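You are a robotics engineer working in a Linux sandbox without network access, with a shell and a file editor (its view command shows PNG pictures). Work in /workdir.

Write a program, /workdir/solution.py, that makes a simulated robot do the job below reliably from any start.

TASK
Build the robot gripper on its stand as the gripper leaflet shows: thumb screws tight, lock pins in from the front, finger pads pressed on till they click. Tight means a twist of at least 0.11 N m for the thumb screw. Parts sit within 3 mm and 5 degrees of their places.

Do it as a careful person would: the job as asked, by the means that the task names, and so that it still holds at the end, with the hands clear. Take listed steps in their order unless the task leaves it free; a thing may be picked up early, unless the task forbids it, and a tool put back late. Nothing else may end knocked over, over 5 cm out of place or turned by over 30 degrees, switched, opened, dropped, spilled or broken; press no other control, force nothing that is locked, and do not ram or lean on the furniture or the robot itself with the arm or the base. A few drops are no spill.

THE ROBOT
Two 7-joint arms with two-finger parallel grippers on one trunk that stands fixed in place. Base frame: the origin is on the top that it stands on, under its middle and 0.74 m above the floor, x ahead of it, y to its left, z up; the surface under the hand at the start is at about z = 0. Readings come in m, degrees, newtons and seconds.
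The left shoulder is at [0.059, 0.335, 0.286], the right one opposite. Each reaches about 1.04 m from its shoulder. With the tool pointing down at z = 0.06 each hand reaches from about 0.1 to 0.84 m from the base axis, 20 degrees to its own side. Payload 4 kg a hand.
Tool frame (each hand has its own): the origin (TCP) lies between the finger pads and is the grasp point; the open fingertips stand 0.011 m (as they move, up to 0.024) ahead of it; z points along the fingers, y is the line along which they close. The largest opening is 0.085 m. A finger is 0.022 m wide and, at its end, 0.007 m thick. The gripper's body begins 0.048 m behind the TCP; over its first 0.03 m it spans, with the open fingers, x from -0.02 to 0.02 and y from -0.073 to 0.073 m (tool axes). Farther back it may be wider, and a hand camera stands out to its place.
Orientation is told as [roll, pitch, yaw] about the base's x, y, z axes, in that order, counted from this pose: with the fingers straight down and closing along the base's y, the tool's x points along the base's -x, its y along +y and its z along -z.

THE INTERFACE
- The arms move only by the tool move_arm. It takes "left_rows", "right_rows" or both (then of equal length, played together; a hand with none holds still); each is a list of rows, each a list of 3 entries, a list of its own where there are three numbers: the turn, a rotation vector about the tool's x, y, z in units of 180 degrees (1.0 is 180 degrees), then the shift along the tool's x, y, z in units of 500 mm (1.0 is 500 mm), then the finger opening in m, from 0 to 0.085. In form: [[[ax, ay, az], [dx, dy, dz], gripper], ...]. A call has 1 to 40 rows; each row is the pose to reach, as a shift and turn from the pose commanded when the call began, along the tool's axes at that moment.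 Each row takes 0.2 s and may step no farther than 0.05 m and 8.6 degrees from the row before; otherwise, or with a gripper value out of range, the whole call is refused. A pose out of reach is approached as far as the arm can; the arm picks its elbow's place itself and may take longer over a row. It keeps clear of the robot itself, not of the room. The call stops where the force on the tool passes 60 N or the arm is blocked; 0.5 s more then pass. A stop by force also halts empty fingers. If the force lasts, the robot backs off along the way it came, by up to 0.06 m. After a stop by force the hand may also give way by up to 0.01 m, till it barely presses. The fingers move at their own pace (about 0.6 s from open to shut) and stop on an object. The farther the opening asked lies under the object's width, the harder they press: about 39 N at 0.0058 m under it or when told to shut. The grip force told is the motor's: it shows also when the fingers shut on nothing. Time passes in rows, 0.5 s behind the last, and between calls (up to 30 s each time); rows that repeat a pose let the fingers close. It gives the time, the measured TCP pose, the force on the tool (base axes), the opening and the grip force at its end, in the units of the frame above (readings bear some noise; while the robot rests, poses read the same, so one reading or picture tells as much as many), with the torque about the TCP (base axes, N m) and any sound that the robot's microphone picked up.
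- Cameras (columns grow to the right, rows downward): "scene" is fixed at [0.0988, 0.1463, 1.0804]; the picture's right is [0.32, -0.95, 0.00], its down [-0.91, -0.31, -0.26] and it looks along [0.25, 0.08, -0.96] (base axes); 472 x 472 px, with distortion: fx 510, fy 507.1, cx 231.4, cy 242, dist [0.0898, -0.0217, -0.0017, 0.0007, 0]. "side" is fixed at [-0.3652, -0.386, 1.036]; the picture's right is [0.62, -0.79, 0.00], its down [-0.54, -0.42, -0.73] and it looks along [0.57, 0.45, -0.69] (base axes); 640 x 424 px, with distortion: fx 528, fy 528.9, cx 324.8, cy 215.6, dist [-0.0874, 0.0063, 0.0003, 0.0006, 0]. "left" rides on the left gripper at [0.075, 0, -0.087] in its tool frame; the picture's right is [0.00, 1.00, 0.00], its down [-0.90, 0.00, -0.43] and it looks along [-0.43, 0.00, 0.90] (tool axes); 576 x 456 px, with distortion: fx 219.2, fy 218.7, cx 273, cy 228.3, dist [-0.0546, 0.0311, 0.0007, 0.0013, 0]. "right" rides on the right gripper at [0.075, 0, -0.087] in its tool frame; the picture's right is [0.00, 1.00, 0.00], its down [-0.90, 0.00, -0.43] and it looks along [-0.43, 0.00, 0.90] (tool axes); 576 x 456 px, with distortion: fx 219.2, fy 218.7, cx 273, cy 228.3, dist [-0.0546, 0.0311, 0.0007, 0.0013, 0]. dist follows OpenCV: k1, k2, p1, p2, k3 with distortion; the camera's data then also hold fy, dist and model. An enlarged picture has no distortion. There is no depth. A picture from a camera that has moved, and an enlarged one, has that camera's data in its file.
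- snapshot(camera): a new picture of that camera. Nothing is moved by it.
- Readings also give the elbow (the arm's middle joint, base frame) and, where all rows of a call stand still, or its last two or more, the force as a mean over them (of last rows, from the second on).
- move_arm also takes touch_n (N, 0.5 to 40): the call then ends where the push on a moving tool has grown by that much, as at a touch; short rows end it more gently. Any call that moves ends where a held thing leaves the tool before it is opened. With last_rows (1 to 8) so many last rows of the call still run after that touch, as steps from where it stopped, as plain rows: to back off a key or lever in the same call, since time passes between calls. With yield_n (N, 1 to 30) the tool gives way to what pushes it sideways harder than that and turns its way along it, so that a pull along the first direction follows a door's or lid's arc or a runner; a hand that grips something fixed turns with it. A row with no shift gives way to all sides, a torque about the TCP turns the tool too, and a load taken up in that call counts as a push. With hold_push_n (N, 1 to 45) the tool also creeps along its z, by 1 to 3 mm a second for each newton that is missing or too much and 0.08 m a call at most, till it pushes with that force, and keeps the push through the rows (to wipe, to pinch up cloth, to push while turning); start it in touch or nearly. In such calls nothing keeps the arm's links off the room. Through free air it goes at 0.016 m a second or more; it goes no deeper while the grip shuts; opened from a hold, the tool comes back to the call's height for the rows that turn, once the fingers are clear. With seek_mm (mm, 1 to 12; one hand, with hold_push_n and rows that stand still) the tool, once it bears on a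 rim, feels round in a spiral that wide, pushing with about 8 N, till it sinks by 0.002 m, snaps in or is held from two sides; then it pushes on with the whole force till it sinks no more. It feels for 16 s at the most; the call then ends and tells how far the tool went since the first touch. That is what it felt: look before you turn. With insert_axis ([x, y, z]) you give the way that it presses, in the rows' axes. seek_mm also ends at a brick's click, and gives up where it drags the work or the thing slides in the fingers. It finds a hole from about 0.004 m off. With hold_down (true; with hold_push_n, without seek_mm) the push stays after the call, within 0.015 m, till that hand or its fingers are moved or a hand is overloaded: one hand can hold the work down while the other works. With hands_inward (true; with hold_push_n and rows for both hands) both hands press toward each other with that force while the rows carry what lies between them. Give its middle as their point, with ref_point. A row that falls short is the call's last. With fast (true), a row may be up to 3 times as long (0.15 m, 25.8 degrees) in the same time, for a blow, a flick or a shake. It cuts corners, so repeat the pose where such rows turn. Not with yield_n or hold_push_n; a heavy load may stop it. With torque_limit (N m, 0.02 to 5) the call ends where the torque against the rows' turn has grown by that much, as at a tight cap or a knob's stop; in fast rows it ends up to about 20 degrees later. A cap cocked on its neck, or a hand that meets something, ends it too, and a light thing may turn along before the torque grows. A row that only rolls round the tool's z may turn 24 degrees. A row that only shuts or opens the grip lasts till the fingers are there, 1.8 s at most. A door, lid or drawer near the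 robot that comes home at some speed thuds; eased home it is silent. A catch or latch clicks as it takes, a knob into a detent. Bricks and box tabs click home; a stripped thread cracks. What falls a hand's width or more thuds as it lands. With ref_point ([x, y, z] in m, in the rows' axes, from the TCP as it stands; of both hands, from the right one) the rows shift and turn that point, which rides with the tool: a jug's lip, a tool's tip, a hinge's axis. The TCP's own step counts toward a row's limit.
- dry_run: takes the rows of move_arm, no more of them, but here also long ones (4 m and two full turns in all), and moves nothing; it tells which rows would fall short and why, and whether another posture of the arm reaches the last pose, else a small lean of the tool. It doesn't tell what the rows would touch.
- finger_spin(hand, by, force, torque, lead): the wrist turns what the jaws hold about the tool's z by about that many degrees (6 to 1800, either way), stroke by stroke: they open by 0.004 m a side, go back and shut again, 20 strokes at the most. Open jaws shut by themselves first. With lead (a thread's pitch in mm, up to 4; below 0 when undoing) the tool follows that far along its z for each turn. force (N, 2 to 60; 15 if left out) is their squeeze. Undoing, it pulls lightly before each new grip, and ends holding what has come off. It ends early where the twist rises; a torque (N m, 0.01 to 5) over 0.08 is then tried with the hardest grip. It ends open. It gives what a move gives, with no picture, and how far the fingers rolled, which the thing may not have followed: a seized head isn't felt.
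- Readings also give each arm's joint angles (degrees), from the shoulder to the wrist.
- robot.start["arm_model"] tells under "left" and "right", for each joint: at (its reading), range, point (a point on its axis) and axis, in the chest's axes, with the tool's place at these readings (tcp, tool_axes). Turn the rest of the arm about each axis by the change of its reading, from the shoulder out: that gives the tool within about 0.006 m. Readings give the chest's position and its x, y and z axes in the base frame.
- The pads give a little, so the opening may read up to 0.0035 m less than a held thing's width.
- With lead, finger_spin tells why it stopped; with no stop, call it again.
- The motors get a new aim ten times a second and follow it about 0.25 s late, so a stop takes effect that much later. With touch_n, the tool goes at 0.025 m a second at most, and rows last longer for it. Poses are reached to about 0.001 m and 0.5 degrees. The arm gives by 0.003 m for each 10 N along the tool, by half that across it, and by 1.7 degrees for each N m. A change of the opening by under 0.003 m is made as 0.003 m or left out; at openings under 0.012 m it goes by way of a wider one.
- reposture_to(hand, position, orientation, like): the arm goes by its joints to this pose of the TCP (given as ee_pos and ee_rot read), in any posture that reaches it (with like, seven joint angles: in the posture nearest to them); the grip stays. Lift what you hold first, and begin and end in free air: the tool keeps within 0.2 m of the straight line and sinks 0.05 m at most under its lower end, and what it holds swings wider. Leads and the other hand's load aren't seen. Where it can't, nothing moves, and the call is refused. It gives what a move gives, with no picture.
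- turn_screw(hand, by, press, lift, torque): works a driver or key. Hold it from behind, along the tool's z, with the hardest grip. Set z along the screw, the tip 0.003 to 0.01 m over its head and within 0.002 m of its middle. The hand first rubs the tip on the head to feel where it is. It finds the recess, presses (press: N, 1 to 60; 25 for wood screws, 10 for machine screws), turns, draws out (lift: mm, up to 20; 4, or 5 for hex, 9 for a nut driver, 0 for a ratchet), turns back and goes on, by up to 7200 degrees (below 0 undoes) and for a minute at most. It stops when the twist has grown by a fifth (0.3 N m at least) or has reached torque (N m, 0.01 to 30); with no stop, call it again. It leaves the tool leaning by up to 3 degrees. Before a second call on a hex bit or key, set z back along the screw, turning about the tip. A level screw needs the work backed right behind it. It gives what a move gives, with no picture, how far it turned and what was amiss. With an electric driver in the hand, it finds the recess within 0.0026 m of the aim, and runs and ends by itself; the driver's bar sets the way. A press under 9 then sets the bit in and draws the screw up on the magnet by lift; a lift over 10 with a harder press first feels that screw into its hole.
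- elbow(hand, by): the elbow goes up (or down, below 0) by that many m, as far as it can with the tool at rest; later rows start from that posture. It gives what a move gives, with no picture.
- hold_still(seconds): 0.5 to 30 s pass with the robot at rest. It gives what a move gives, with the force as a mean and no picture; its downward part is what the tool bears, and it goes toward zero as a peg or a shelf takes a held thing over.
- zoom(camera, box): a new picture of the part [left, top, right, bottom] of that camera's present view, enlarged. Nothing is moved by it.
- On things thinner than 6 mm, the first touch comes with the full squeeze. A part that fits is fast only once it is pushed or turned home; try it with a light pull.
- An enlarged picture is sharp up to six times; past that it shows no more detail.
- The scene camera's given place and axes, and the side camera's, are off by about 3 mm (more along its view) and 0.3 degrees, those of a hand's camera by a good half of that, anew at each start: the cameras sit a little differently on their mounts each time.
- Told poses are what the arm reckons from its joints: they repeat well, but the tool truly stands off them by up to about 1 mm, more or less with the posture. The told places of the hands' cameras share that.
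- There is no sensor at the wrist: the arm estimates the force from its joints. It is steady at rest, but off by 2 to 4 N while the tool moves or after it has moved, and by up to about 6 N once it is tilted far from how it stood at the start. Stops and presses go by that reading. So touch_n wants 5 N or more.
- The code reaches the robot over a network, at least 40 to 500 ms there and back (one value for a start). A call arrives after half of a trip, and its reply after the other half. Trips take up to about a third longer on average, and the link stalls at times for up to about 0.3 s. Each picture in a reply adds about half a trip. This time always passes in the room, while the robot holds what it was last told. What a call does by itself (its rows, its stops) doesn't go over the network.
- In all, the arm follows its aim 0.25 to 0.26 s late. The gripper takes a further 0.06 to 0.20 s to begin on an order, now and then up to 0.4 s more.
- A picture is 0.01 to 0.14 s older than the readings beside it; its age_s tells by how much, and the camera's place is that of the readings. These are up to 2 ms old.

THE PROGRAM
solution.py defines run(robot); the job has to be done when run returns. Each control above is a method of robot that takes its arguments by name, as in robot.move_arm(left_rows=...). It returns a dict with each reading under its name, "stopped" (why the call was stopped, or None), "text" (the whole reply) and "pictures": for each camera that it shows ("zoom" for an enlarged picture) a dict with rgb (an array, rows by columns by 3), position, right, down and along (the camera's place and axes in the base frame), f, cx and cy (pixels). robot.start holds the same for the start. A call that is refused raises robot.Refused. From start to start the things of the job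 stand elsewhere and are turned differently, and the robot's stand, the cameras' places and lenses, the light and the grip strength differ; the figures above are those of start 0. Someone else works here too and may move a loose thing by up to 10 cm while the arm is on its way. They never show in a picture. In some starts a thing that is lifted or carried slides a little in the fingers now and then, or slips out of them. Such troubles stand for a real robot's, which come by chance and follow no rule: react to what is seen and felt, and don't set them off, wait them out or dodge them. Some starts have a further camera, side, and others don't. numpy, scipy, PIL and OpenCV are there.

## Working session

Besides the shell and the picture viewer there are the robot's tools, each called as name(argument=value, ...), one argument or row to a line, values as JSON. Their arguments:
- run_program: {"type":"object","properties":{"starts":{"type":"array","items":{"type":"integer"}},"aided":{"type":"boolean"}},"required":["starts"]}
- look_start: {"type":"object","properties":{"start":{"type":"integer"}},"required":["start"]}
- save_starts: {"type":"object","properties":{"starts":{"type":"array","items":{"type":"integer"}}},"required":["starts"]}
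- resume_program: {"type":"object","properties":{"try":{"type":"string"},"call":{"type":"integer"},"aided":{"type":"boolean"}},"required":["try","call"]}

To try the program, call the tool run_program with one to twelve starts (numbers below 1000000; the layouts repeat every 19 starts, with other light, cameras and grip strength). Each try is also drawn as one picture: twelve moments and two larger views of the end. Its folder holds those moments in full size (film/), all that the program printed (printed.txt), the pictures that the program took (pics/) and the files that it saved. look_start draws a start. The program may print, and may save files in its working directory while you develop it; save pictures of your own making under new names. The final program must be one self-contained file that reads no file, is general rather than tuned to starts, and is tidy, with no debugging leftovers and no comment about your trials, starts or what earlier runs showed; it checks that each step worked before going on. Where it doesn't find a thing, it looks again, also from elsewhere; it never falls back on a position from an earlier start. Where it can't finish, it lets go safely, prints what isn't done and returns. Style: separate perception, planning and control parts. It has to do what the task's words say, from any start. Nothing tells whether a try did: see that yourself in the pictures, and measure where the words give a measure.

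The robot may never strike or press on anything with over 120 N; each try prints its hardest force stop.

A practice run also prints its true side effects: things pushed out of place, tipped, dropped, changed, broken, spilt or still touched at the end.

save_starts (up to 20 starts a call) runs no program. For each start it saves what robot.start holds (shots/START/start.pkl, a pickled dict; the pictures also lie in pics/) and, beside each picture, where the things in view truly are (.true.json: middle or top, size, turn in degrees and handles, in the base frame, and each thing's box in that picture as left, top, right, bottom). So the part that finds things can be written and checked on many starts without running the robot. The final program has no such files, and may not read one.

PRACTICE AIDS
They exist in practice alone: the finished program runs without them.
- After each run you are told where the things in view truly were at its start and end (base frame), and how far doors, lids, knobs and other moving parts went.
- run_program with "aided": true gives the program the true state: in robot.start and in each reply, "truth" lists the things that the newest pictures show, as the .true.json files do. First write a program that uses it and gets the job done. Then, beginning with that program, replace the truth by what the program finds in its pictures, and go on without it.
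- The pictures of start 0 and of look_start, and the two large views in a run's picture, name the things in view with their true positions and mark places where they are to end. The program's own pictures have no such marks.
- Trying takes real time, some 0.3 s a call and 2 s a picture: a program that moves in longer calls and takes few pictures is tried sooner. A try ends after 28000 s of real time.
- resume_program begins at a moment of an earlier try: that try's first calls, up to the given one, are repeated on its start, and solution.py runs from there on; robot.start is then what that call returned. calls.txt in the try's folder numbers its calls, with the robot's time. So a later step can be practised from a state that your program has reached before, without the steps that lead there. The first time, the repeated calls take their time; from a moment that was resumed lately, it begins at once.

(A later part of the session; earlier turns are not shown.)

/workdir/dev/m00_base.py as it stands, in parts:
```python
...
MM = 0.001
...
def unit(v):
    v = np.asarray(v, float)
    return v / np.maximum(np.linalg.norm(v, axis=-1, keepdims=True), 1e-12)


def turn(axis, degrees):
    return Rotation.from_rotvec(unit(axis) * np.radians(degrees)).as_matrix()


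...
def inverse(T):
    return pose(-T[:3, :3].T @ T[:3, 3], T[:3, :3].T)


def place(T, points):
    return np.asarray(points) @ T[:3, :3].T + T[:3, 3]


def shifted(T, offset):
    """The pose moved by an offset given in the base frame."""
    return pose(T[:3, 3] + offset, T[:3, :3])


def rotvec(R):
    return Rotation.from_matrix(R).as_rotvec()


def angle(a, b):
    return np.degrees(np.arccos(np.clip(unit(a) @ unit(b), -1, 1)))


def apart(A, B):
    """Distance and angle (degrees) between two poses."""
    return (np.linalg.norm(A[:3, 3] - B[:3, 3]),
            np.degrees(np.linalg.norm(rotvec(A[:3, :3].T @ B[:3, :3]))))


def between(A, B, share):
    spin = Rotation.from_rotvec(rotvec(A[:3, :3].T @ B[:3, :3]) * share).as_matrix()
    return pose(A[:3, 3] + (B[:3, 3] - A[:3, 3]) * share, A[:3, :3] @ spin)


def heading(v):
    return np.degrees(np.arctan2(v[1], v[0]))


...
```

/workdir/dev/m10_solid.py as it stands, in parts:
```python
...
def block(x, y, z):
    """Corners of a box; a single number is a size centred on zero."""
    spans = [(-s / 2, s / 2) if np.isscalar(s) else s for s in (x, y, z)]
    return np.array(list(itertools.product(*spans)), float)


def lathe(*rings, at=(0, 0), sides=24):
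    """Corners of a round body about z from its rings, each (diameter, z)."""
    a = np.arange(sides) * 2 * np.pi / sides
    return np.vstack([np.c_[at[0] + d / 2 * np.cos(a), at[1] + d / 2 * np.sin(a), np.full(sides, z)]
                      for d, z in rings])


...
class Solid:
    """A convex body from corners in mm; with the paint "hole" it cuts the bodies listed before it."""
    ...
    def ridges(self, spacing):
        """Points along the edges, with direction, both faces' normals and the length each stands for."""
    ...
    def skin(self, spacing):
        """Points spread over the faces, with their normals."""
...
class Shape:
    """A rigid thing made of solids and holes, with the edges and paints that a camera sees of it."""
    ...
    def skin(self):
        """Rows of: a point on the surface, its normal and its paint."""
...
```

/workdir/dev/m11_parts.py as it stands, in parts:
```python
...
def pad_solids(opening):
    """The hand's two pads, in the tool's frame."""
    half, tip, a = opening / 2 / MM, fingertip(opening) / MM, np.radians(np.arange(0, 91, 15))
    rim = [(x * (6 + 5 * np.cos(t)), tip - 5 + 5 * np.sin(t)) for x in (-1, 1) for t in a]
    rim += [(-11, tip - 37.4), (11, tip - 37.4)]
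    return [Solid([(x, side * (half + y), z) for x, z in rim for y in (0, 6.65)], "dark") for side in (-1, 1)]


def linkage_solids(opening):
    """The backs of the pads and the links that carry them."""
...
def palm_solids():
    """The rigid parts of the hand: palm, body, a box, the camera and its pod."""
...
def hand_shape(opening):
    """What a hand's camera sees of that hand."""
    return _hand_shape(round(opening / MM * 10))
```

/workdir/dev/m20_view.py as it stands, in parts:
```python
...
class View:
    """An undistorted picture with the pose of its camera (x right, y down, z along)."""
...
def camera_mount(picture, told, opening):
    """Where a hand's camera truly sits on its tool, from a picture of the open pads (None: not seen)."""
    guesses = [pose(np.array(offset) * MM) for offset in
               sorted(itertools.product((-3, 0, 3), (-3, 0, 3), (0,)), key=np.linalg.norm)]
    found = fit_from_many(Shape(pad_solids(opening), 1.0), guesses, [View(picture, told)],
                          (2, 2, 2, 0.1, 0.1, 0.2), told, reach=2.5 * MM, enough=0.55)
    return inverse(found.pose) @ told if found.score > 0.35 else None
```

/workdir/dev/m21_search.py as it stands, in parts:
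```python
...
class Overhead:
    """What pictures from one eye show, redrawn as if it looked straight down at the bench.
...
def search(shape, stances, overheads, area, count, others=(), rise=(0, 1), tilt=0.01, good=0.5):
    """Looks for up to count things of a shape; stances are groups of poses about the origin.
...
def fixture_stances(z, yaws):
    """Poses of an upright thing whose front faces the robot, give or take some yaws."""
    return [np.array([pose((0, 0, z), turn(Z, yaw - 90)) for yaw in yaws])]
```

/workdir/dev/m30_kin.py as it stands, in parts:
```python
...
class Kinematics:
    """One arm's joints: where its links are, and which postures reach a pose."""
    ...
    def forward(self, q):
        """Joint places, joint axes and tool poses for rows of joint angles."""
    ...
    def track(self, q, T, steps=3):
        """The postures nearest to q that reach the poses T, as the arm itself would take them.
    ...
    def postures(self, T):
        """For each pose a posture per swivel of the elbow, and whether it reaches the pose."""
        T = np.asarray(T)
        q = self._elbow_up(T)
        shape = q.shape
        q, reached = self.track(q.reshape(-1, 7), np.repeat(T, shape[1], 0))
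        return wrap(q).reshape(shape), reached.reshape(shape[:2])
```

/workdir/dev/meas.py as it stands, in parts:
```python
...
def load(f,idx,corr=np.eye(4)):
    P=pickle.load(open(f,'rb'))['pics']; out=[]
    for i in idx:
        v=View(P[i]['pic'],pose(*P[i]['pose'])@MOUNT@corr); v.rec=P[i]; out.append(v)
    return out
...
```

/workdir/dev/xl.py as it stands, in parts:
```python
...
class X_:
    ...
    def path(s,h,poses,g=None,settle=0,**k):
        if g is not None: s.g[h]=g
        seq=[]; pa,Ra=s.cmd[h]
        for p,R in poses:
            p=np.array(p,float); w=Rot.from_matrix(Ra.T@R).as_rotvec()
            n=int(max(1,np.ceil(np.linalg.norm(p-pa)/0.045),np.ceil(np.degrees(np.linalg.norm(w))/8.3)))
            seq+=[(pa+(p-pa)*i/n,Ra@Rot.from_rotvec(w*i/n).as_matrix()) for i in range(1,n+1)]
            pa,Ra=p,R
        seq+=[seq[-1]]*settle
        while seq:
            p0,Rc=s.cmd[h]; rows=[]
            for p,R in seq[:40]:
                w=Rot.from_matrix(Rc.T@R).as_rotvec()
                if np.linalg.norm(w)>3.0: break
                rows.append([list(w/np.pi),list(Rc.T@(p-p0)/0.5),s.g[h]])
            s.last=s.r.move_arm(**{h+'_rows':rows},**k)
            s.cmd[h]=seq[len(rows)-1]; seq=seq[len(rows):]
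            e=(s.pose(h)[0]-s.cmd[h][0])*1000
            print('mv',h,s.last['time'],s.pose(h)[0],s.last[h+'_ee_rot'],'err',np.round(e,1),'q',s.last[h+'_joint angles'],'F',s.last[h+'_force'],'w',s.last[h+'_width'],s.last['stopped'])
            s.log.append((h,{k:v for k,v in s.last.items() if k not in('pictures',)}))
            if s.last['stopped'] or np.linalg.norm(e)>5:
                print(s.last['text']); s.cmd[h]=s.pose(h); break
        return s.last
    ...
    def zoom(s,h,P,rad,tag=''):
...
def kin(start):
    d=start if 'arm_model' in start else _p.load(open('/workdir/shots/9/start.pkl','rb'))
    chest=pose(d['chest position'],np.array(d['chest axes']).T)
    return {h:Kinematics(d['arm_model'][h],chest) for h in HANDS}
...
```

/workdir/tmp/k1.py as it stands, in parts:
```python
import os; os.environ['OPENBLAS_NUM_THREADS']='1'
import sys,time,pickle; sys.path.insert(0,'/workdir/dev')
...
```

```bash
cd /workdir; cat > dev/m31_room.py <<'EOF'
from m21_search import *
from m30_kin import *
# ---8<---
class Trouble(Exception):
    """A step didn't work out; the job looks again and tries anew."""


class Relief:
    """The top surface of things over a square of the bench, grown by each of some margins (mm)."""

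    def __init__(self, things, middle, half, cell, margins):
        self.low, self.cell, self.size = np.asarray(middle[:2]) - half, cell, int(2 * half / cell) + 1
        self.margins = np.r_[-1, margins] * MM
        top = np.zeros((self.size, self.size), np.float32)
        for shape, T in things:
            for solid in shape.solids:
                self._draw(top, solid, T)
        reaches = np.round(self.margins[1:] / cell).astype(int)
        self.layers = np.stack([cv2.dilate(top, cv2.getStructuringElement(cv2.MORPH_ELLIPSE, (2 * n + 1,) * 2))
                                + np.float32(margin) for n, margin in zip(reaches, self.margins[1:])], -1)

    def _draw(self, top, solid, T):
        corners = (place(T, solid.corners)[:, :2] - self.low) / self.cell
        first, last = np.clip([corners.min(0), corners.max(0) + 2], 0, self.size).astype(int)
        if (last > first).all():
            normals = solid.planes[:, :3] @ T[:3, :3].T
            offsets = solid.planes[:, 3] - normals @ T[:3, 3] - 0.4 * self.cell * np.hypot(*normals.T[:2])
            spots = np.moveaxis(np.mgrid[first[0]:last[0], first[1]:last[1]], 0, -1) * self.cell + self.low
            slopes = np.where(np.abs(normals[:, 2]) < 1e-6, 1e-6, normals[:, 2])
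            heights = -(spots @ normals[:, :2].T + offsets) / slopes
            upper, lower = heights[..., slopes > 0].min(-1), heights[..., slopes < 0].max(-1)
            part = top[first[0]:last[0], first[1]:last[1]]
            part[:] = np.maximum(part, np.where(upper > lower, upper, 0))

    def gap(self, points):
        """The widest margin that each point keeps (below zero: it is inside a thing)."""
        cells = np.clip((points[..., :2] - self.low) / self.cell + 0.5, 0, self.size - 1).astype(int)
        return self.margins[(points[..., 2:] > self.layers[cells[..., 0], cells[..., 1]]).sum(-1)]


def surface_points(solids, spacing):
    """Points on the edges and faces of solids, about a spacing (mm) apart."""
    points = np.vstack([np.vstack([s.ridges(spacing * MM)[:, :3], s.skin(spacing * MM)[0]]) for s in solids])
    return points[np.unique(np.round(points / (spacing * MM)), axis=0, return_index=True)[1]]


@functools.lru_cache(maxsize=64)
def hand_points(millimetres, coarse=False):
    """Points on a hand with that opening, and the margin that each has to keep."""
    opening = millimetres * MM
    groups = [(pad_solids(opening), 3, 0), (linkage_solids(opening), 7, 2), (palm_solids(), 16, 7)]
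    clouds = [surface_points(solids, 25 if coarse else spacing) for solids, spacing, _ in groups]
    return np.vstack(clouds), np.repeat([margin * MM for *_, margin in groups], [len(c) for c in clouds])


def carried(poses, points):
    """The points as each of many poses places them."""
    return points @ poses[:, :3, :3].swapaxes(1, 2) + poses[:, None, :3, 3]


def robot_stand():
    """The robot's own fixed parts: the columns of both arms and the camera mast between them."""
    pole = np.vstack([lathe((50, 100), sides=8), lathe((50, 650), at=(-170, 0), sides=8)])
    return Shape([Solid(rod(100, (0, 330), (60, 330 * side)), "white") for side in (-1, 1)]
                 + [Solid(rod(100, (0, 30)), "dark"), Solid(block((-110, 72), 62, (0, 117)), "dark"),
                    Solid(pole, "dark")])


def surroundings():
    """The bounds of the workplace about the stand: walls behind and to the left, other work to the right."""
    return Shape([Solid(block((400, 1500), 3000, (0, 2000)), "white"),
                  Solid(block(3000, (600, 1500), (0, 2000)), "white"),
                  Solid(block(3000, (-1500, -560), (0, 200)), "white")])


STAND, SURROUNDINGS = robot_stand(), surroundings()
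EOF
cat > tmp/k2.py <<'EOF'
import sys,json,glob,pickle; sys.path.insert(0,'/workdir/dev')
import numpy as np
np.set_printoptions(precision=3,suppress=True,linewidth=200)
for s in range(19):
    T={}
    for f in glob.glob(f'shots/{s}/pics/*.true.json'):
        for t in json.load(open(f))['things']: T[(t['name'],tuple(t['centre']))]=t
    d=pickle.load(open(f'shots/{s}/start.pkl','rb'))
    print(s,np.array(d['left_ee_pos']),np.array(d['right_ee_pos']),len(T))
    print('   ',[(k[0],k[1],t['size']) for k,t in T.items() if not any(w in k[0] for w in('jaw','gripper','pin','pad','screw','wrist','board'))])
EOF
python tmp/k2.py; python - <<'EOF'
import pickle
d=pickle.load(open('/workdir/shots/0/start.pkl','rb')); print(d['arm_model']['left'])
EOF
```

```text
0 [0.401 0.523 0.32 ] [0.376 0.022 0.326] 16
    []
1 [0.436 0.614 0.307] [0.376 0.008 0.319] 16
    []
2 [0.501 0.464 0.336] [ 0.454 -0.078  0.337] 16
    []
3 [0.478 0.367 0.331] [ 0.451 -0.092  0.311] 16
    []
4 [0.373 0.504 0.314] [0.374 0.039 0.285] 16
    []
5 [0.46  0.289 0.27 ] [ 0.367 -0.086  0.37 ] 16
    []
6 [0.431 0.16  0.313] [ 0.436 -0.144  0.307] 16
    []
7 [0.416 0.198 0.331] [ 0.369 -0.075  0.366] 16
    []
8 [0.425 0.34  0.313] [ 0.453 -0.083  0.357] 16
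    []
9 [0.542 0.029 0.316] [ 0.425 -0.403  0.307] 16
    []
10 [0.415 0.497 0.353] [0.376 0.012 0.291] 16
    []
11 [0.474 0.265 0.311] [ 0.432 -0.158  0.327] 16
    []
12 [0.377 0.474 0.33 ] [0.374 0.041 0.357] 16
    []
13 [0.378 0.57  0.373] [0.371 0.061 0.246] 16
    []
14 [0.458 0.035 0.364] [ 0.369 -0.274  0.355] 16
    []
15 [0.431 0.331 0.293] [ 0.453 -0.078  0.361] 16
    []
16 [0.543 0.005 0.281] [ 0.434 -0.327  0.276] 16
    []
17 [0.438 0.471 0.35 ] [0.372 0.052 0.247] 16
    []
18 [0.465 0.281 0.317] [ 0.44  -0.135  0.31 ] 16
    []
{'at': [-9.46, 11.91, 25.35, 91.47, -5.2, 77.77, -144.67], 'range': [[-175.0, 175.0], [-126.0, 126.0], [-175.0, 175.0], [2.0, 145.0], [-175.0, 175.0], [-117.0, 117.0], [-175.0, 175.0]], 'point': [[0.06, 0.33, -0.1283], [0.0591, 0.3353, 0.0], [0.1009, 0.3487, 0.2059], [0.1473, 0.3506, 0.4112], [0.3169, 0.4635, 0.3665], [0.4013, 0.5234, 0.3441], [0.4015, 0.5232, 0.1767]], 'axis': [[0.0, 0.0, -1.0], [-0.1644, 0.9864, 0.0], [0.2035, 0.0339, 0.9785], [-0.5618, 0.8225, 0.0883], [0.7964, 0.5666, -0.2115], [-0.5798, 0.8148, -0.0003], [0.0004, -0.0001, -1.0]], 'slides': [False, False, False, False, False, False, False], 'tcp': [0.4016, 0.5232, 0.0346], 'tool_axes': [[-1.0, -0.0019, -0.0004], [-0.0019, 1.0, -0.0001], [0.0004, -0.0001, -1.0]]}
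```

```bash
cd /workdir; python - <<'EOF'
import re
s=open('dev/m31_room.py').read()
a=s.index('def robot_stand():'); b=s.index('def surroundings')
s=s[:a]+'''def robot_stand(shoulders):
    """The robot's own fixed parts: the columns under the shoulders and the camera mast between them."""
    pole = np.vstack([lathe((50, 100), sides=8), lathe((50, 650), at=(-170, 0), sides=8)])
    return Shape([Solid(rod(100, (0, z + 45), (x, y)), "white") for x, y, z in np.array(shoulders) / MM]
                 + [Solid(rod(100, (0, 30)), "dark"), Solid(block((-110, 72), 62, (0, 117)), "dark"),
                    Solid(pole, "dark")])


'''+s[b:]
s=s.replace('STAND, SURROUNDINGS = robot_stand(), surroundings()','SURROUNDINGS = surroundings()')
open('dev/m31_room.py','w').write(s)
EOF
cat > dev/m32_motion.py <<'EOF'
from m31_room import *
# ---8<---
CRUISE = 0.22
NOMINAL_MOUNT = pose((0.075, 0, -0.0874), turn(Z, 90) @ turn(X, -25.5))
NO_LOAD = np.zeros((0, 3))


class Motions:
    """Plans how the arms get about in a room; while one works, the other waits high up."""

    WAITING = np.array([0.0, -20, 0, 60, 0, 75, 0])
    LINK, ENOUGH = 0.05, 0.01

    def __init__(self, start):
        chest = pose(start["chest position"], np.array(start["chest axes"]).T)
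        self.arms = {hand: Kinematics(start["arm_model"][hand], chest) for hand in HANDS}
        self.stand = robot_stand([arm.shoulder for arm in self.arms.values()])
        self.waiting = {hand: self.links(other_hand(hand), self.WAITING)[0] for hand in HANDS}
        self.furnish([])

    def furnish(self, things):
        """Takes these (shape, pose) pairs for all that stands in the room."""
        self.things = [(self.stand, pose()), *things]
        self.relief = Relief(self.things, (0.35, 0.1), 1.15, 5 * MM, (0, 10, 20, 30, 45, 60, 70, 85))

    def links(self, hand, postures):
        """Points along the middle of an arm, from above its shoulder to its fingers."""
        joints, _, tools = self.arms[hand].forward(postures)
        knots = np.concatenate([joints[:, [1, 3, 5]], tools[:, None, :3, 3]], 1)
        stops = np.r_[0.5:1:0.125, 1:2:0.125, 2:3.01:0.125]
        return np.einsum("sk,nkc->nsc", np.maximum(0, 1 - np.abs(stops[:, None] - np.arange(4))), knots)

    def arm_gap(self, hand, postures):
        """How clear each posture keeps the arm of the room, of the other arm and of the space behind."""
        links = self.links(hand, postures)
        other = np.linalg.norm(links[:, :, None] - self.waiting[hand], axis=-1).min((1, 2)) - 0.15
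        return np.min([self.relief.gap(links[:, :-4]).min(1) - self.LINK, other, links[..., 0].min(1) + 0.22], 0)

    def hand_gap(self, tools, opening, load=NO_LOAD):
        points = np.vstack([hand_points(round(opening / MM), True)[0], load])
        return self.relief.gap(carried(tools, points)).min(1)

    def route(self, hand, poses):
        """The best posture in which to begin a run through poses, and its cost (None: there is none)."""
        arm = self.arms[hand]
        first, reached = (values[0] for values in arm.postures(poses[:1]))
        q, margin, gap = first, arm.margin(first), self.arm_gap(hand, first)
        for T in poses[1:]:
            if not (reached & (margin > 4)).any():
                return None
            q, fine = arm.track(q, np.tile(T, (len(q), 1, 1)), 4)
            reached, margin = reached & fine, np.minimum(margin, arm.margin(q))
            gap = np.minimum(gap, self.arm_gap(hand, q))
        cost = np.abs(arm.SWIVELS) / 60 + np.maximum(0, 20 - margin) / 8 + np.maximum(0, 0.03 - gap) / 0.02
        cost[~reached | (margin < 4) | (gap < self.ENOUGH - 1e-6)] = np.inf
        best = np.argmin(cost)
        return (first[best], cost[best]) if cost[best] < np.inf else None

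    def _raised(self, hand, q, height):
        arm = self.arms[hand]
        for _ in range(3):
            lifted, reached = arm.track([q], shifted(arm.forward(q)[2][0], Z * height / 3)[None], 4)
            q = lifted[0] if reached[0] and arm.margin(lifted)[0] > 0 else q
        return q

    def _sweep(self, a, b):
        return np.linspace(a, b, 2 + int(np.abs(b - a).max() / 4))

    def _stages(self, hand, a, b):
        """The way between two postures, cut into stretches in which the tool goes nearly straight."""
        path = self.arms[hand].forward(self._sweep(a, b))[2][:, :3, 3]
        straight = np.linspace(path[0], path[-1], len(path))
        if np.linalg.norm(path - straight, axis=1).max() < 0.14 and path[:, 2].min() > straight[:, 2].min() - 0.03:
            return [b]
        return self._stages(hand, a, (a + b) / 2) + self._stages(hand, (a + b) / 2, b)

    def transit(self, hand, start, end, opening, load=NO_LOAD):
        """Postures that lead from one posture to another, clear of everything."""
        def gap(postures):
            tools = self.arms[hand].forward(postures)[2]
            return np.minimum(self.arm_gap(hand, postures), self.hand_gap(tools, opening, load) - 0.01).min()

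        def ways():
            yield []
            for height in (0.12, 0.3):
                up, down = self._raised(hand, start, height), self._raised(hand, end, height)
                yield from ([self._raised(hand, (start + end) / 2, height)], [up], [down], [up, down])
            middle = np.r_[self.WAITING[:6], (start[6] + end[6]) / 2]
            yield from ([middle], [up, middle, down])

        needed = min(0.02, gap(np.array([start, end]))) - 1e-6
        tried = []
        for stops in ways():
            legs = list(itertools.pairwise([start, *stops, end]))
            tried.append((gap(np.vstack([self._sweep(a, b) for a, b in legs])), legs))
            if tried[-1][0] >= needed:
                break
        width, legs = max(tried, key=lambda way: way[0])
        if width < min(needed, 0):
            raise Trouble("no clear way for the arm")
        return [q for a, b in legs for q in self._stages(hand, a, b)]

    def viewpoint(self, postures, point, sight, distance):
        """A hand, pose and posture from which its camera sees a point along a line of sight.

        postures holds the present posture of each hand that may do it.
        """
        sight, options = unit(sight), []
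        for off_axis in (8, -12):
            seen = turn(Y, off_axis) @ Z
            level = Rotation.align_vectors([sight], [TOOL_DOWN @ seen])[0].as_matrix() @ TOOL_DOWN
            for roll in range(0, 360, 30):
                R = turn(sight, roll) @ level
                T = pose(point - distance * sight - R @ NOMINAL_MOUNT[:3, 3], R)
                if self.hand_gap(T[None], 0.085)[0] >= 0.03:
                    options += [(hand, T, self.route(hand, [T])) for hand in postures]
        rated = [(route[1] + np.abs(route[0] - postures[hand]).max() / 60 + angle(T[:3, 2], -Z) / 20,
                  hand, T, route[0]) for hand, T, route in options if route]
        return min(rated, key=lambda option: option[0])[1:] if rated else None


def other_hand(hand):
    return HANDS[1 - HANDS.index(hand)]
EOF
cat > dev/m40_arm.py <<'EOF'
from m32_motion import *
# ---8<---
# ============================================================================
# Control
# ============================================================================


class Arm:
    """One arm with its gripper and camera, driven by the robot's calls."""

    WIDEST, PICTURE, LENS = 0.085, np.array([576, 456]), 219.0

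    def __init__(self, robot, hand):
        self.robot, self.hand, self.reading = robot, hand, robot.start
        self.opening, self.mount = self.WIDEST, NOMINAL_MOUNT
        first = robot.start["pictures"][hand]
        self.size, self.f = np.array(first["rgb"].shape[1::-1]), first["f"]
        self.centre = np.array([first["cx"], first["cy"]])

    def _read(self, name):
        return np.array(self.reading[f"{self.hand}_{name}"], float)

    @property
    def pose(self):
        spin = Rotation.from_euler("xyz", self._read("ee_rot"), degrees=True).as_matrix()
        return pose(self._read("ee_pos"), spin @ TOOL_DOWN)

    @property
    def posture(self):
        return self._read("joint angles")

    @property
    def width(self):
        return float(self._read("width"))

    @property
    def force(self):
        return self._read("force")

    def _play(self, poses, **options):
        """One call whose rows are these poses, each seen from the tool as it stands."""
        rows = [[(rotvec(T[:3, :3]) / np.pi).tolist(), (T[:3, 3] / 0.5).tolist(), float(self.opening)]
                for T in poses]
        self.reading = self.robot.move_arm(**{f"{self.hand}_rows": rows}, **options)
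        return self.reading["stopped"]

    def move(self, *poses, step=0.04, **options):
        """Goes through poses in straight lines; gives the reason if the arm was stopped."""
        rows = []
        for a, b in itertools.pairwise([self.pose, *poses]):
            distance, degrees = apart(a, b)
            count = int(max(distance / step, degrees / 7)) + 1
            rows += [between(a, b, (n + 1) / count) for n in range(count)]
        for first in range(0, len(rows), 22):
            back = inverse(self.pose)
            stopped = self._play([back @ T for T in rows[first:first + 22]], **options)
            if stopped:
                return stopped
        return None

    def settle(self, T, within=0.12 * MM):
        """Corrects what is left between the tool and a pose."""
        for _ in range(4):
            distance, degrees = apart(self.pose, T)
            if distance < within and degrees < within * 1000:
                return
            self.move(T)

    def set_opening(self, opening):
        self.opening = float(np.clip(opening, 0, self.WIDEST))
        self._play([pose()])

    def press(self, force, rows=5, **options):
        """Stands still while the tool creeps forward till it pushes with a force."""
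        return self._play([pose()] * rows, hold_push_n=force, **options)

    def reposture(self, T, posture):
        angles = Rotation.from_matrix(T[:3, :3] @ TOOL_DOWN).as_euler("xyz", degrees=True)
        try:
            self.reading = self.robot.reposture_to(hand=self.hand, position=T[:3, 3].tolist(),
                                                   orientation=angles.tolist(), like=posture.tolist())
        except self.robot.Refused as refusal:
            raise Trouble(f"the arm can't take that way ({refusal})") from refusal
        if self.reading["stopped"]:
            raise Trouble(f"the arm was stopped on its way ({self.reading['stopped']})")

    def spin(self, degrees, **options):
        self.reading = self.robot.finger_spin(hand=self.hand, by=degrees, **options)
        return self.reading["text"]

    def picture(self, box):
        return self.robot.zoom(camera=self.hand, box=[int(round(n)) for n in box])["pictures"]["zoom"]

    def view(self, box, held=()):
        """An enlarged part of the camera's picture; held are (shape, pose in the tool's frame) pairs."""
        blockers = [(shape, self.pose @ T) for shape, T in [(hand_shape(self.width), pose()), *held]]
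        return View(self.picture(box), self.pose @ self.mount, blockers)

    def box_round(self, points, margin=0.0):
        """The part of the camera's picture that shows points with a margin, in the picture's proportions."""
        seen = place(inverse(self.pose @ self.mount), points)
        depth = np.maximum(seen[:, 2:], 0.03)
        pixels, extra = self.centre + self.f * seen[:, :2] / depth, self.f * margin / depth
        low, high = (pixels - extra).min(0), (pixels + extra).max(0)
        half = self.size / 2 * np.clip(((high - low) / self.size).max(), 1 / 6, 1)
        middle = np.clip((low + high) / 2, half, self.size - half)
        return np.r_[middle - half, middle + half]

    def calibrate(self):
        """Finds from the open pads how the camera sits on the tool."""
        pads = np.vstack([solid.corners for solid in pad_solids(self.width)])
        for margin in (0.004, 0.008, 0.012):
            picture = self.picture(self.box_round(place(self.pose, pads), margin))
            axes = np.array([picture["right"], picture["down"], picture["along"]]).T
            told = pose(NOMINAL_MOUNT[:3, 3], Rotation.from_matrix(self.pose[:3, :3].T @ axes).as_matrix())
            found = camera_mount(picture, told, self.width)
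            self.mount = told if found is None else found
            if found is not None:
                return
EOF
cat > dev/harness.py <<'EOF'
"""dev only: a proxy round the robot that logs calls and keeps pictures"""
import pickle,time,os,numpy as np
np.set_printoptions(precision=4,suppress=True,linewidth=200)
class Proxy:
    def __init__(s,robot,first=0):
        s._r=robot; s.start=robot.start; s.Refused=robot.Refused; s.n=first; s.logf=open('log.txt','w'); s.last=robot.start
    def say(s,*a): print(*a,file=s.logf,flush=True)
    def __getattr__(s,name):
        f=getattr(s._r,name)
        def call(**k):
            s.n+=1
            try: r=f(**k)
            except s.Refused as e:
                s.say(f'#{s.n} {name} REFUSED {e}'); raise
            h=k.get('hand') or ('left' if 'left_rows' in k else 'right' if 'right_rows' in k else None)
            if h:
                s.last=r
                o={a:(np.round(b,3).tolist() if isinstance(b,(list,float)) else b) for a,b in k.items() if not a.endswith('_rows') and a not in('hand','position','orientation','like')}
                rows=k.get(h+'_rows')
                d=f"n={len(rows)} d={(np.array(rows[-1][1])*500).round(1).tolist()} g={rows[-1][2]*1000:.1f}" if rows else ''
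                s.say(f"#{s.n} t={r['time']:.0f} {name[:6]} {h[0]} {d} {o or ''} -> p={(np.array(r[h+'_ee_pos'])*1000).round(1).tolist()} r={r[h+'_ee_rot']} F={r[h+'_force']} w={r[h+'_width']*1000:.1f}",
                      f"q={np.round(r[h+'_joint angles']).astype(int).tolist()}" if name[0]=='r' else '', r['stopped'] or '')
                t=[l for l in r['text'].split('\n') if not l.startswith(('left_','right_','time','chest'))]
                if t and ''.join(t).strip(): s.say('     ',' | '.join(t)[:600])
            else: s.say(f'#{s.n} {name} {k}')
            return r
        return call
EOF
cat > solution.py <<'EOF'
import os; os.environ['OPENBLAS_NUM_THREADS']='1'
import sys; sys.path.insert(0,'/workdir/dev')
from m40_arm import *
from harness import *
def run(robot):
    robot=Proxy(robot); pics=[]
    arms={h:Arm(robot,h) for h in HANDS}; M=Motions(robot.start)
    def take(a,box,tag):
        pics.append(dict(tag=tag,hand=a.hand,pose=a.pose,mount=a.mount,width=a.width,pic=a.picture(box)))
    ovs=[]
    for a in arms.values():
        a.calibrate(); print(a.hand,(a.mount[:3,3]-NOMINAL_MOUNT[:3,3])*1000)
        vs=[]
        for box in ((0,20,300,257),(276,20,576,257)):
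            take(a,box,'start'); p=pics[-1]
            vs.append(View(p['pic'],a.pose@a.mount,[(hand_shape(a.width),a.pose)]))
        ovs.append(Overhead(vs,2*MM))
    t=time.process_time()
    f=search(HOUSING,fixture_stances(HOUSING_TOP,range(-20,21,3)),ovs,(np.array([0.35,0.1]),np.array([0.3,0.6])),1)
    H=f[0].pose; print('housing',H[:3,3],heading(H[:3,0]),f[0].score,time.process_time()-t)
    M.furnish([(SURROUNDINGS,pose(H[:3,3]*[1,1,0])),(Shape([Solid(block((130,400),500,(0,280)),'white'),Solid(block(600,1100,(0,90)),'white')]),pose(H[:3,3]*[1,1,0]))])
    def go(a,T,q):
        st=M.transit(a.hand,a.posture,q,a.width)
        for s in st: a.reposture(T if s is st[-1] and T is not None else M.arms[a.hand].forward(s)[2][0],s)
    def park(a):
        q=np.r_[M.WAITING[:6],a.posture[6]]
        if np.abs(q-a.posture).max()>3: go(a,None,q)
    park(arms['right'])
    for k,(dx,dy) in enumerate([(0.08,0.38),(-0.17,0.38),(-0.17,0.14),(0.08,0.14),(0.08,-0.1),(-0.17,-0.1),(-0.17,-0.34),(0.08,-0.34)]):
        eye=np.r_[H[:2,3]+[dx,dy],0.45]; T=pose(eye-TOOL_DOWN@NOMINAL_MOUNT[:3,3],TOOL_DOWN)
        hs=['left','right'] if dy>0 else ['right','left']
        for h in hs:
            r=M.route(h,[T])
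            if r: break
        else: print('no station',k); continue
        park(arms[other_hand(h)]); a=arms[h]; go(a,T,r[0]); a.move(a.pose)
        for i in (0,1):
            for j in (0,1): take(a,(117+152*i,10+120*j,117+152*i+160,10+120*j+126),f'st{k}')
    pickle.dump(dict(pics=pics,H=H),open('x.pkl','wb'))
EOF
cat > tmp/s0.py <<'EOF'
import sys,pickle,time; sys.path.insert(0,'/workdir/dev')
from m40_arm import *
np.set_printoptions(precision=3,suppress=True,linewidth=200)
for s in range(0,19,3):
    d=pickle.load(open(f'shots/{s}/start.pkl','rb'))
    class R: start=d
    ovs=[]; t=time.process_time()
    for h in HANDS:
        a=Arm(R,h); p=dict(d['pictures'][h])
        K=np.array([[p['f'],0,p['cx']],[0,p.get('fy',p['f']),p['cy']],[0,0,1]]); K2=K.copy(); K2[1,1]=p['f']
        p['rgb']=cv2.undistort(p['rgb'],K,np.array(p['dist']),None,K2)
        ovs.append(Overhead([View(p,a.pose@a.mount,[(hand_shape(a.width),a.pose)])],2*MM))
    f=search(HOUSING,fixture_stances(HOUSING_TOP,range(-20,21,3)),ovs,(np.array([0.35,0.1]),np.array([0.3,0.6])),2)
    print(s,[(x.pose[:3,3],round(heading(x.pose[:3,0]),1),round(x.score,2)) for x in f],time.process_time()-t)
    t=time.process_time(); M=Motions(d); H=f[0].pose
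    M.furnish([(SURROUNDINGS,pose(H[:3,3]*[1,1,0]))])
    for h in HANDS:
        a=Arm(R,h); print(len(M.transit(h,a.posture,np.r_[M.WAITING[:6],a.posture[6]],0.085)),end=' ')
    for k,(dx,dy) in enumerate([(0.08,0.38),(-0.17,0.38),(-0.17,0.14),(0.08,0.14),(0.08,-0.1),(-0.17,-0.1),(-0.17,-0.34),(0.08,-0.34)]):
        eye=np.r_[H[:2,3]+[dx,dy],0.45]; T=pose(eye-TOOL_DOWN@NOMINAL_MOUNT[:3,3],TOOL_DOWN)
        print([None if r is None else round(r[1],1) for r in (M.route(h,[T]) for h in HANDS)],end=' ')
    print(time.process_time()-t)
EOF
OPENBLAS_NUM_THREADS=1 python tmp/s0.py
```

```text
0 [(array([0.356, 0.261, 0.069]), np.float64(-90.1), np.float64(0.81))] 3.239674793
1 1 [np.float64(0.0), None] [np.float64(0.0), None] [np.float64(0.2), None] [np.float64(0.5), None] [np.float64(0.2), None] [np.float64(0.0), np.float64(0.0)] [np.float64(0.0), np.float64(0.0)] [np.float64(1.5), np.float64(0.0)] 0.25813484299999967
3 [(array([0.36 , 0.06 , 0.068]), np.float64(-90.1), np.float64(0.8))] 1.6178671160000002
1 1 [np.float64(0.5), None] [np.float64(0.0), None] [np.float64(0.0), np.float64(0.4)] [np.float64(0.2), None] [np.float64(0.8), np.float64(0.0)] [np.float64(0.0), np.float64(0.0)] [None, np.float64(0.2)] [None, np.float64(0.5)] 0.3456961390000002
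6 [(array([ 0.357, -0.039,  0.068]), np.float64(-90.0), np.float64(0.76))] 1.6639290300000003
1 1 [np.float64(0.8), None] [np.float64(0.5), None] [np.float64(0.0), np.float64(0.0)] [np.float64(0.0), None] [None, np.float64(0.2)] [np.float64(0.0), np.float64(0.0)] [None, np.float64(0.2)] [None, np.float64(0.5)] 0.168270197
9 [(array([ 0.357, -0.142,  0.068]), np.float64(-90.1), np.float64(0.89))] 1.4730948640000001
1 1 [np.float64(0.7), None] [np.float64(0.6), np.float64(1.3)] [np.float64(0.0), np.float64(0.0)] [np.float64(0.2), np.float64(0.2)] [None, np.float64(0.5)] [np.float64(1.5), np.float64(0.2)] [None, np.float64(0.0)] [None, np.float64(0.2)] 0.23021868999999917
12 [(array([0.357, 0.307, 0.07 ]), np.float64(-90.0), np.float64(0.79)), (array([0.355, 0.318, 0.093]), np.float64(-90.4), np.float64(0.57))] 1.990255029
1 1 [np.float64(0.5), None] [np.float64(0.0), None] [np.float64(0.0), None] [np.float64(0.3), None] [np.float64(0.3), None] [np.float64(0.0), np.float64(0.5)] [np.float64(0.0), np.float64(0.0)] [np.float64(0.6), np.float64(0.0)] 0.2526316340000001
15 [(array([0.258, 0.058, 0.064]), np.float64(-90.2), np.float64(0.83)), (array([0.439, 0.008, 0.088]), np.float64(-97.8), np.float64(0.33))] 1.9498732570000001
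1 1 [np.float64(0.2), None] [np.float64(0.0), None] [np.float64(0.0), np.float64(0.0)] [np.float64(0.2), None] [np.float64(0.0), np.float64(0.0)] [np.float64(0.0), np.float64(0.0)] [None, np.float64(0.0)] [None, np.float64(0.5)] 0.25304612799999937
18 [(array([ 0.256, -0.041,  0.072]), np.float64(-90.1), np.float64(0.77)), (array([ 0.462, -0.186,  0.062]), np.float64(-95.8), np.float64(0.33))] 1.5796746460000008
1 1 [np.float64(0.6), None] [np.float64(0.5), None] [np.float64(0.0), np.float64(0.0)] [np.float64(0.0), np.float64(0.1)] [np.float64(0.8), np.float64(0.0)] [np.float64(0.0), np.float64(0.0)] [None, np.float64(0.0)] [None, np.float64(0.5)] 0.22131954700000023
```

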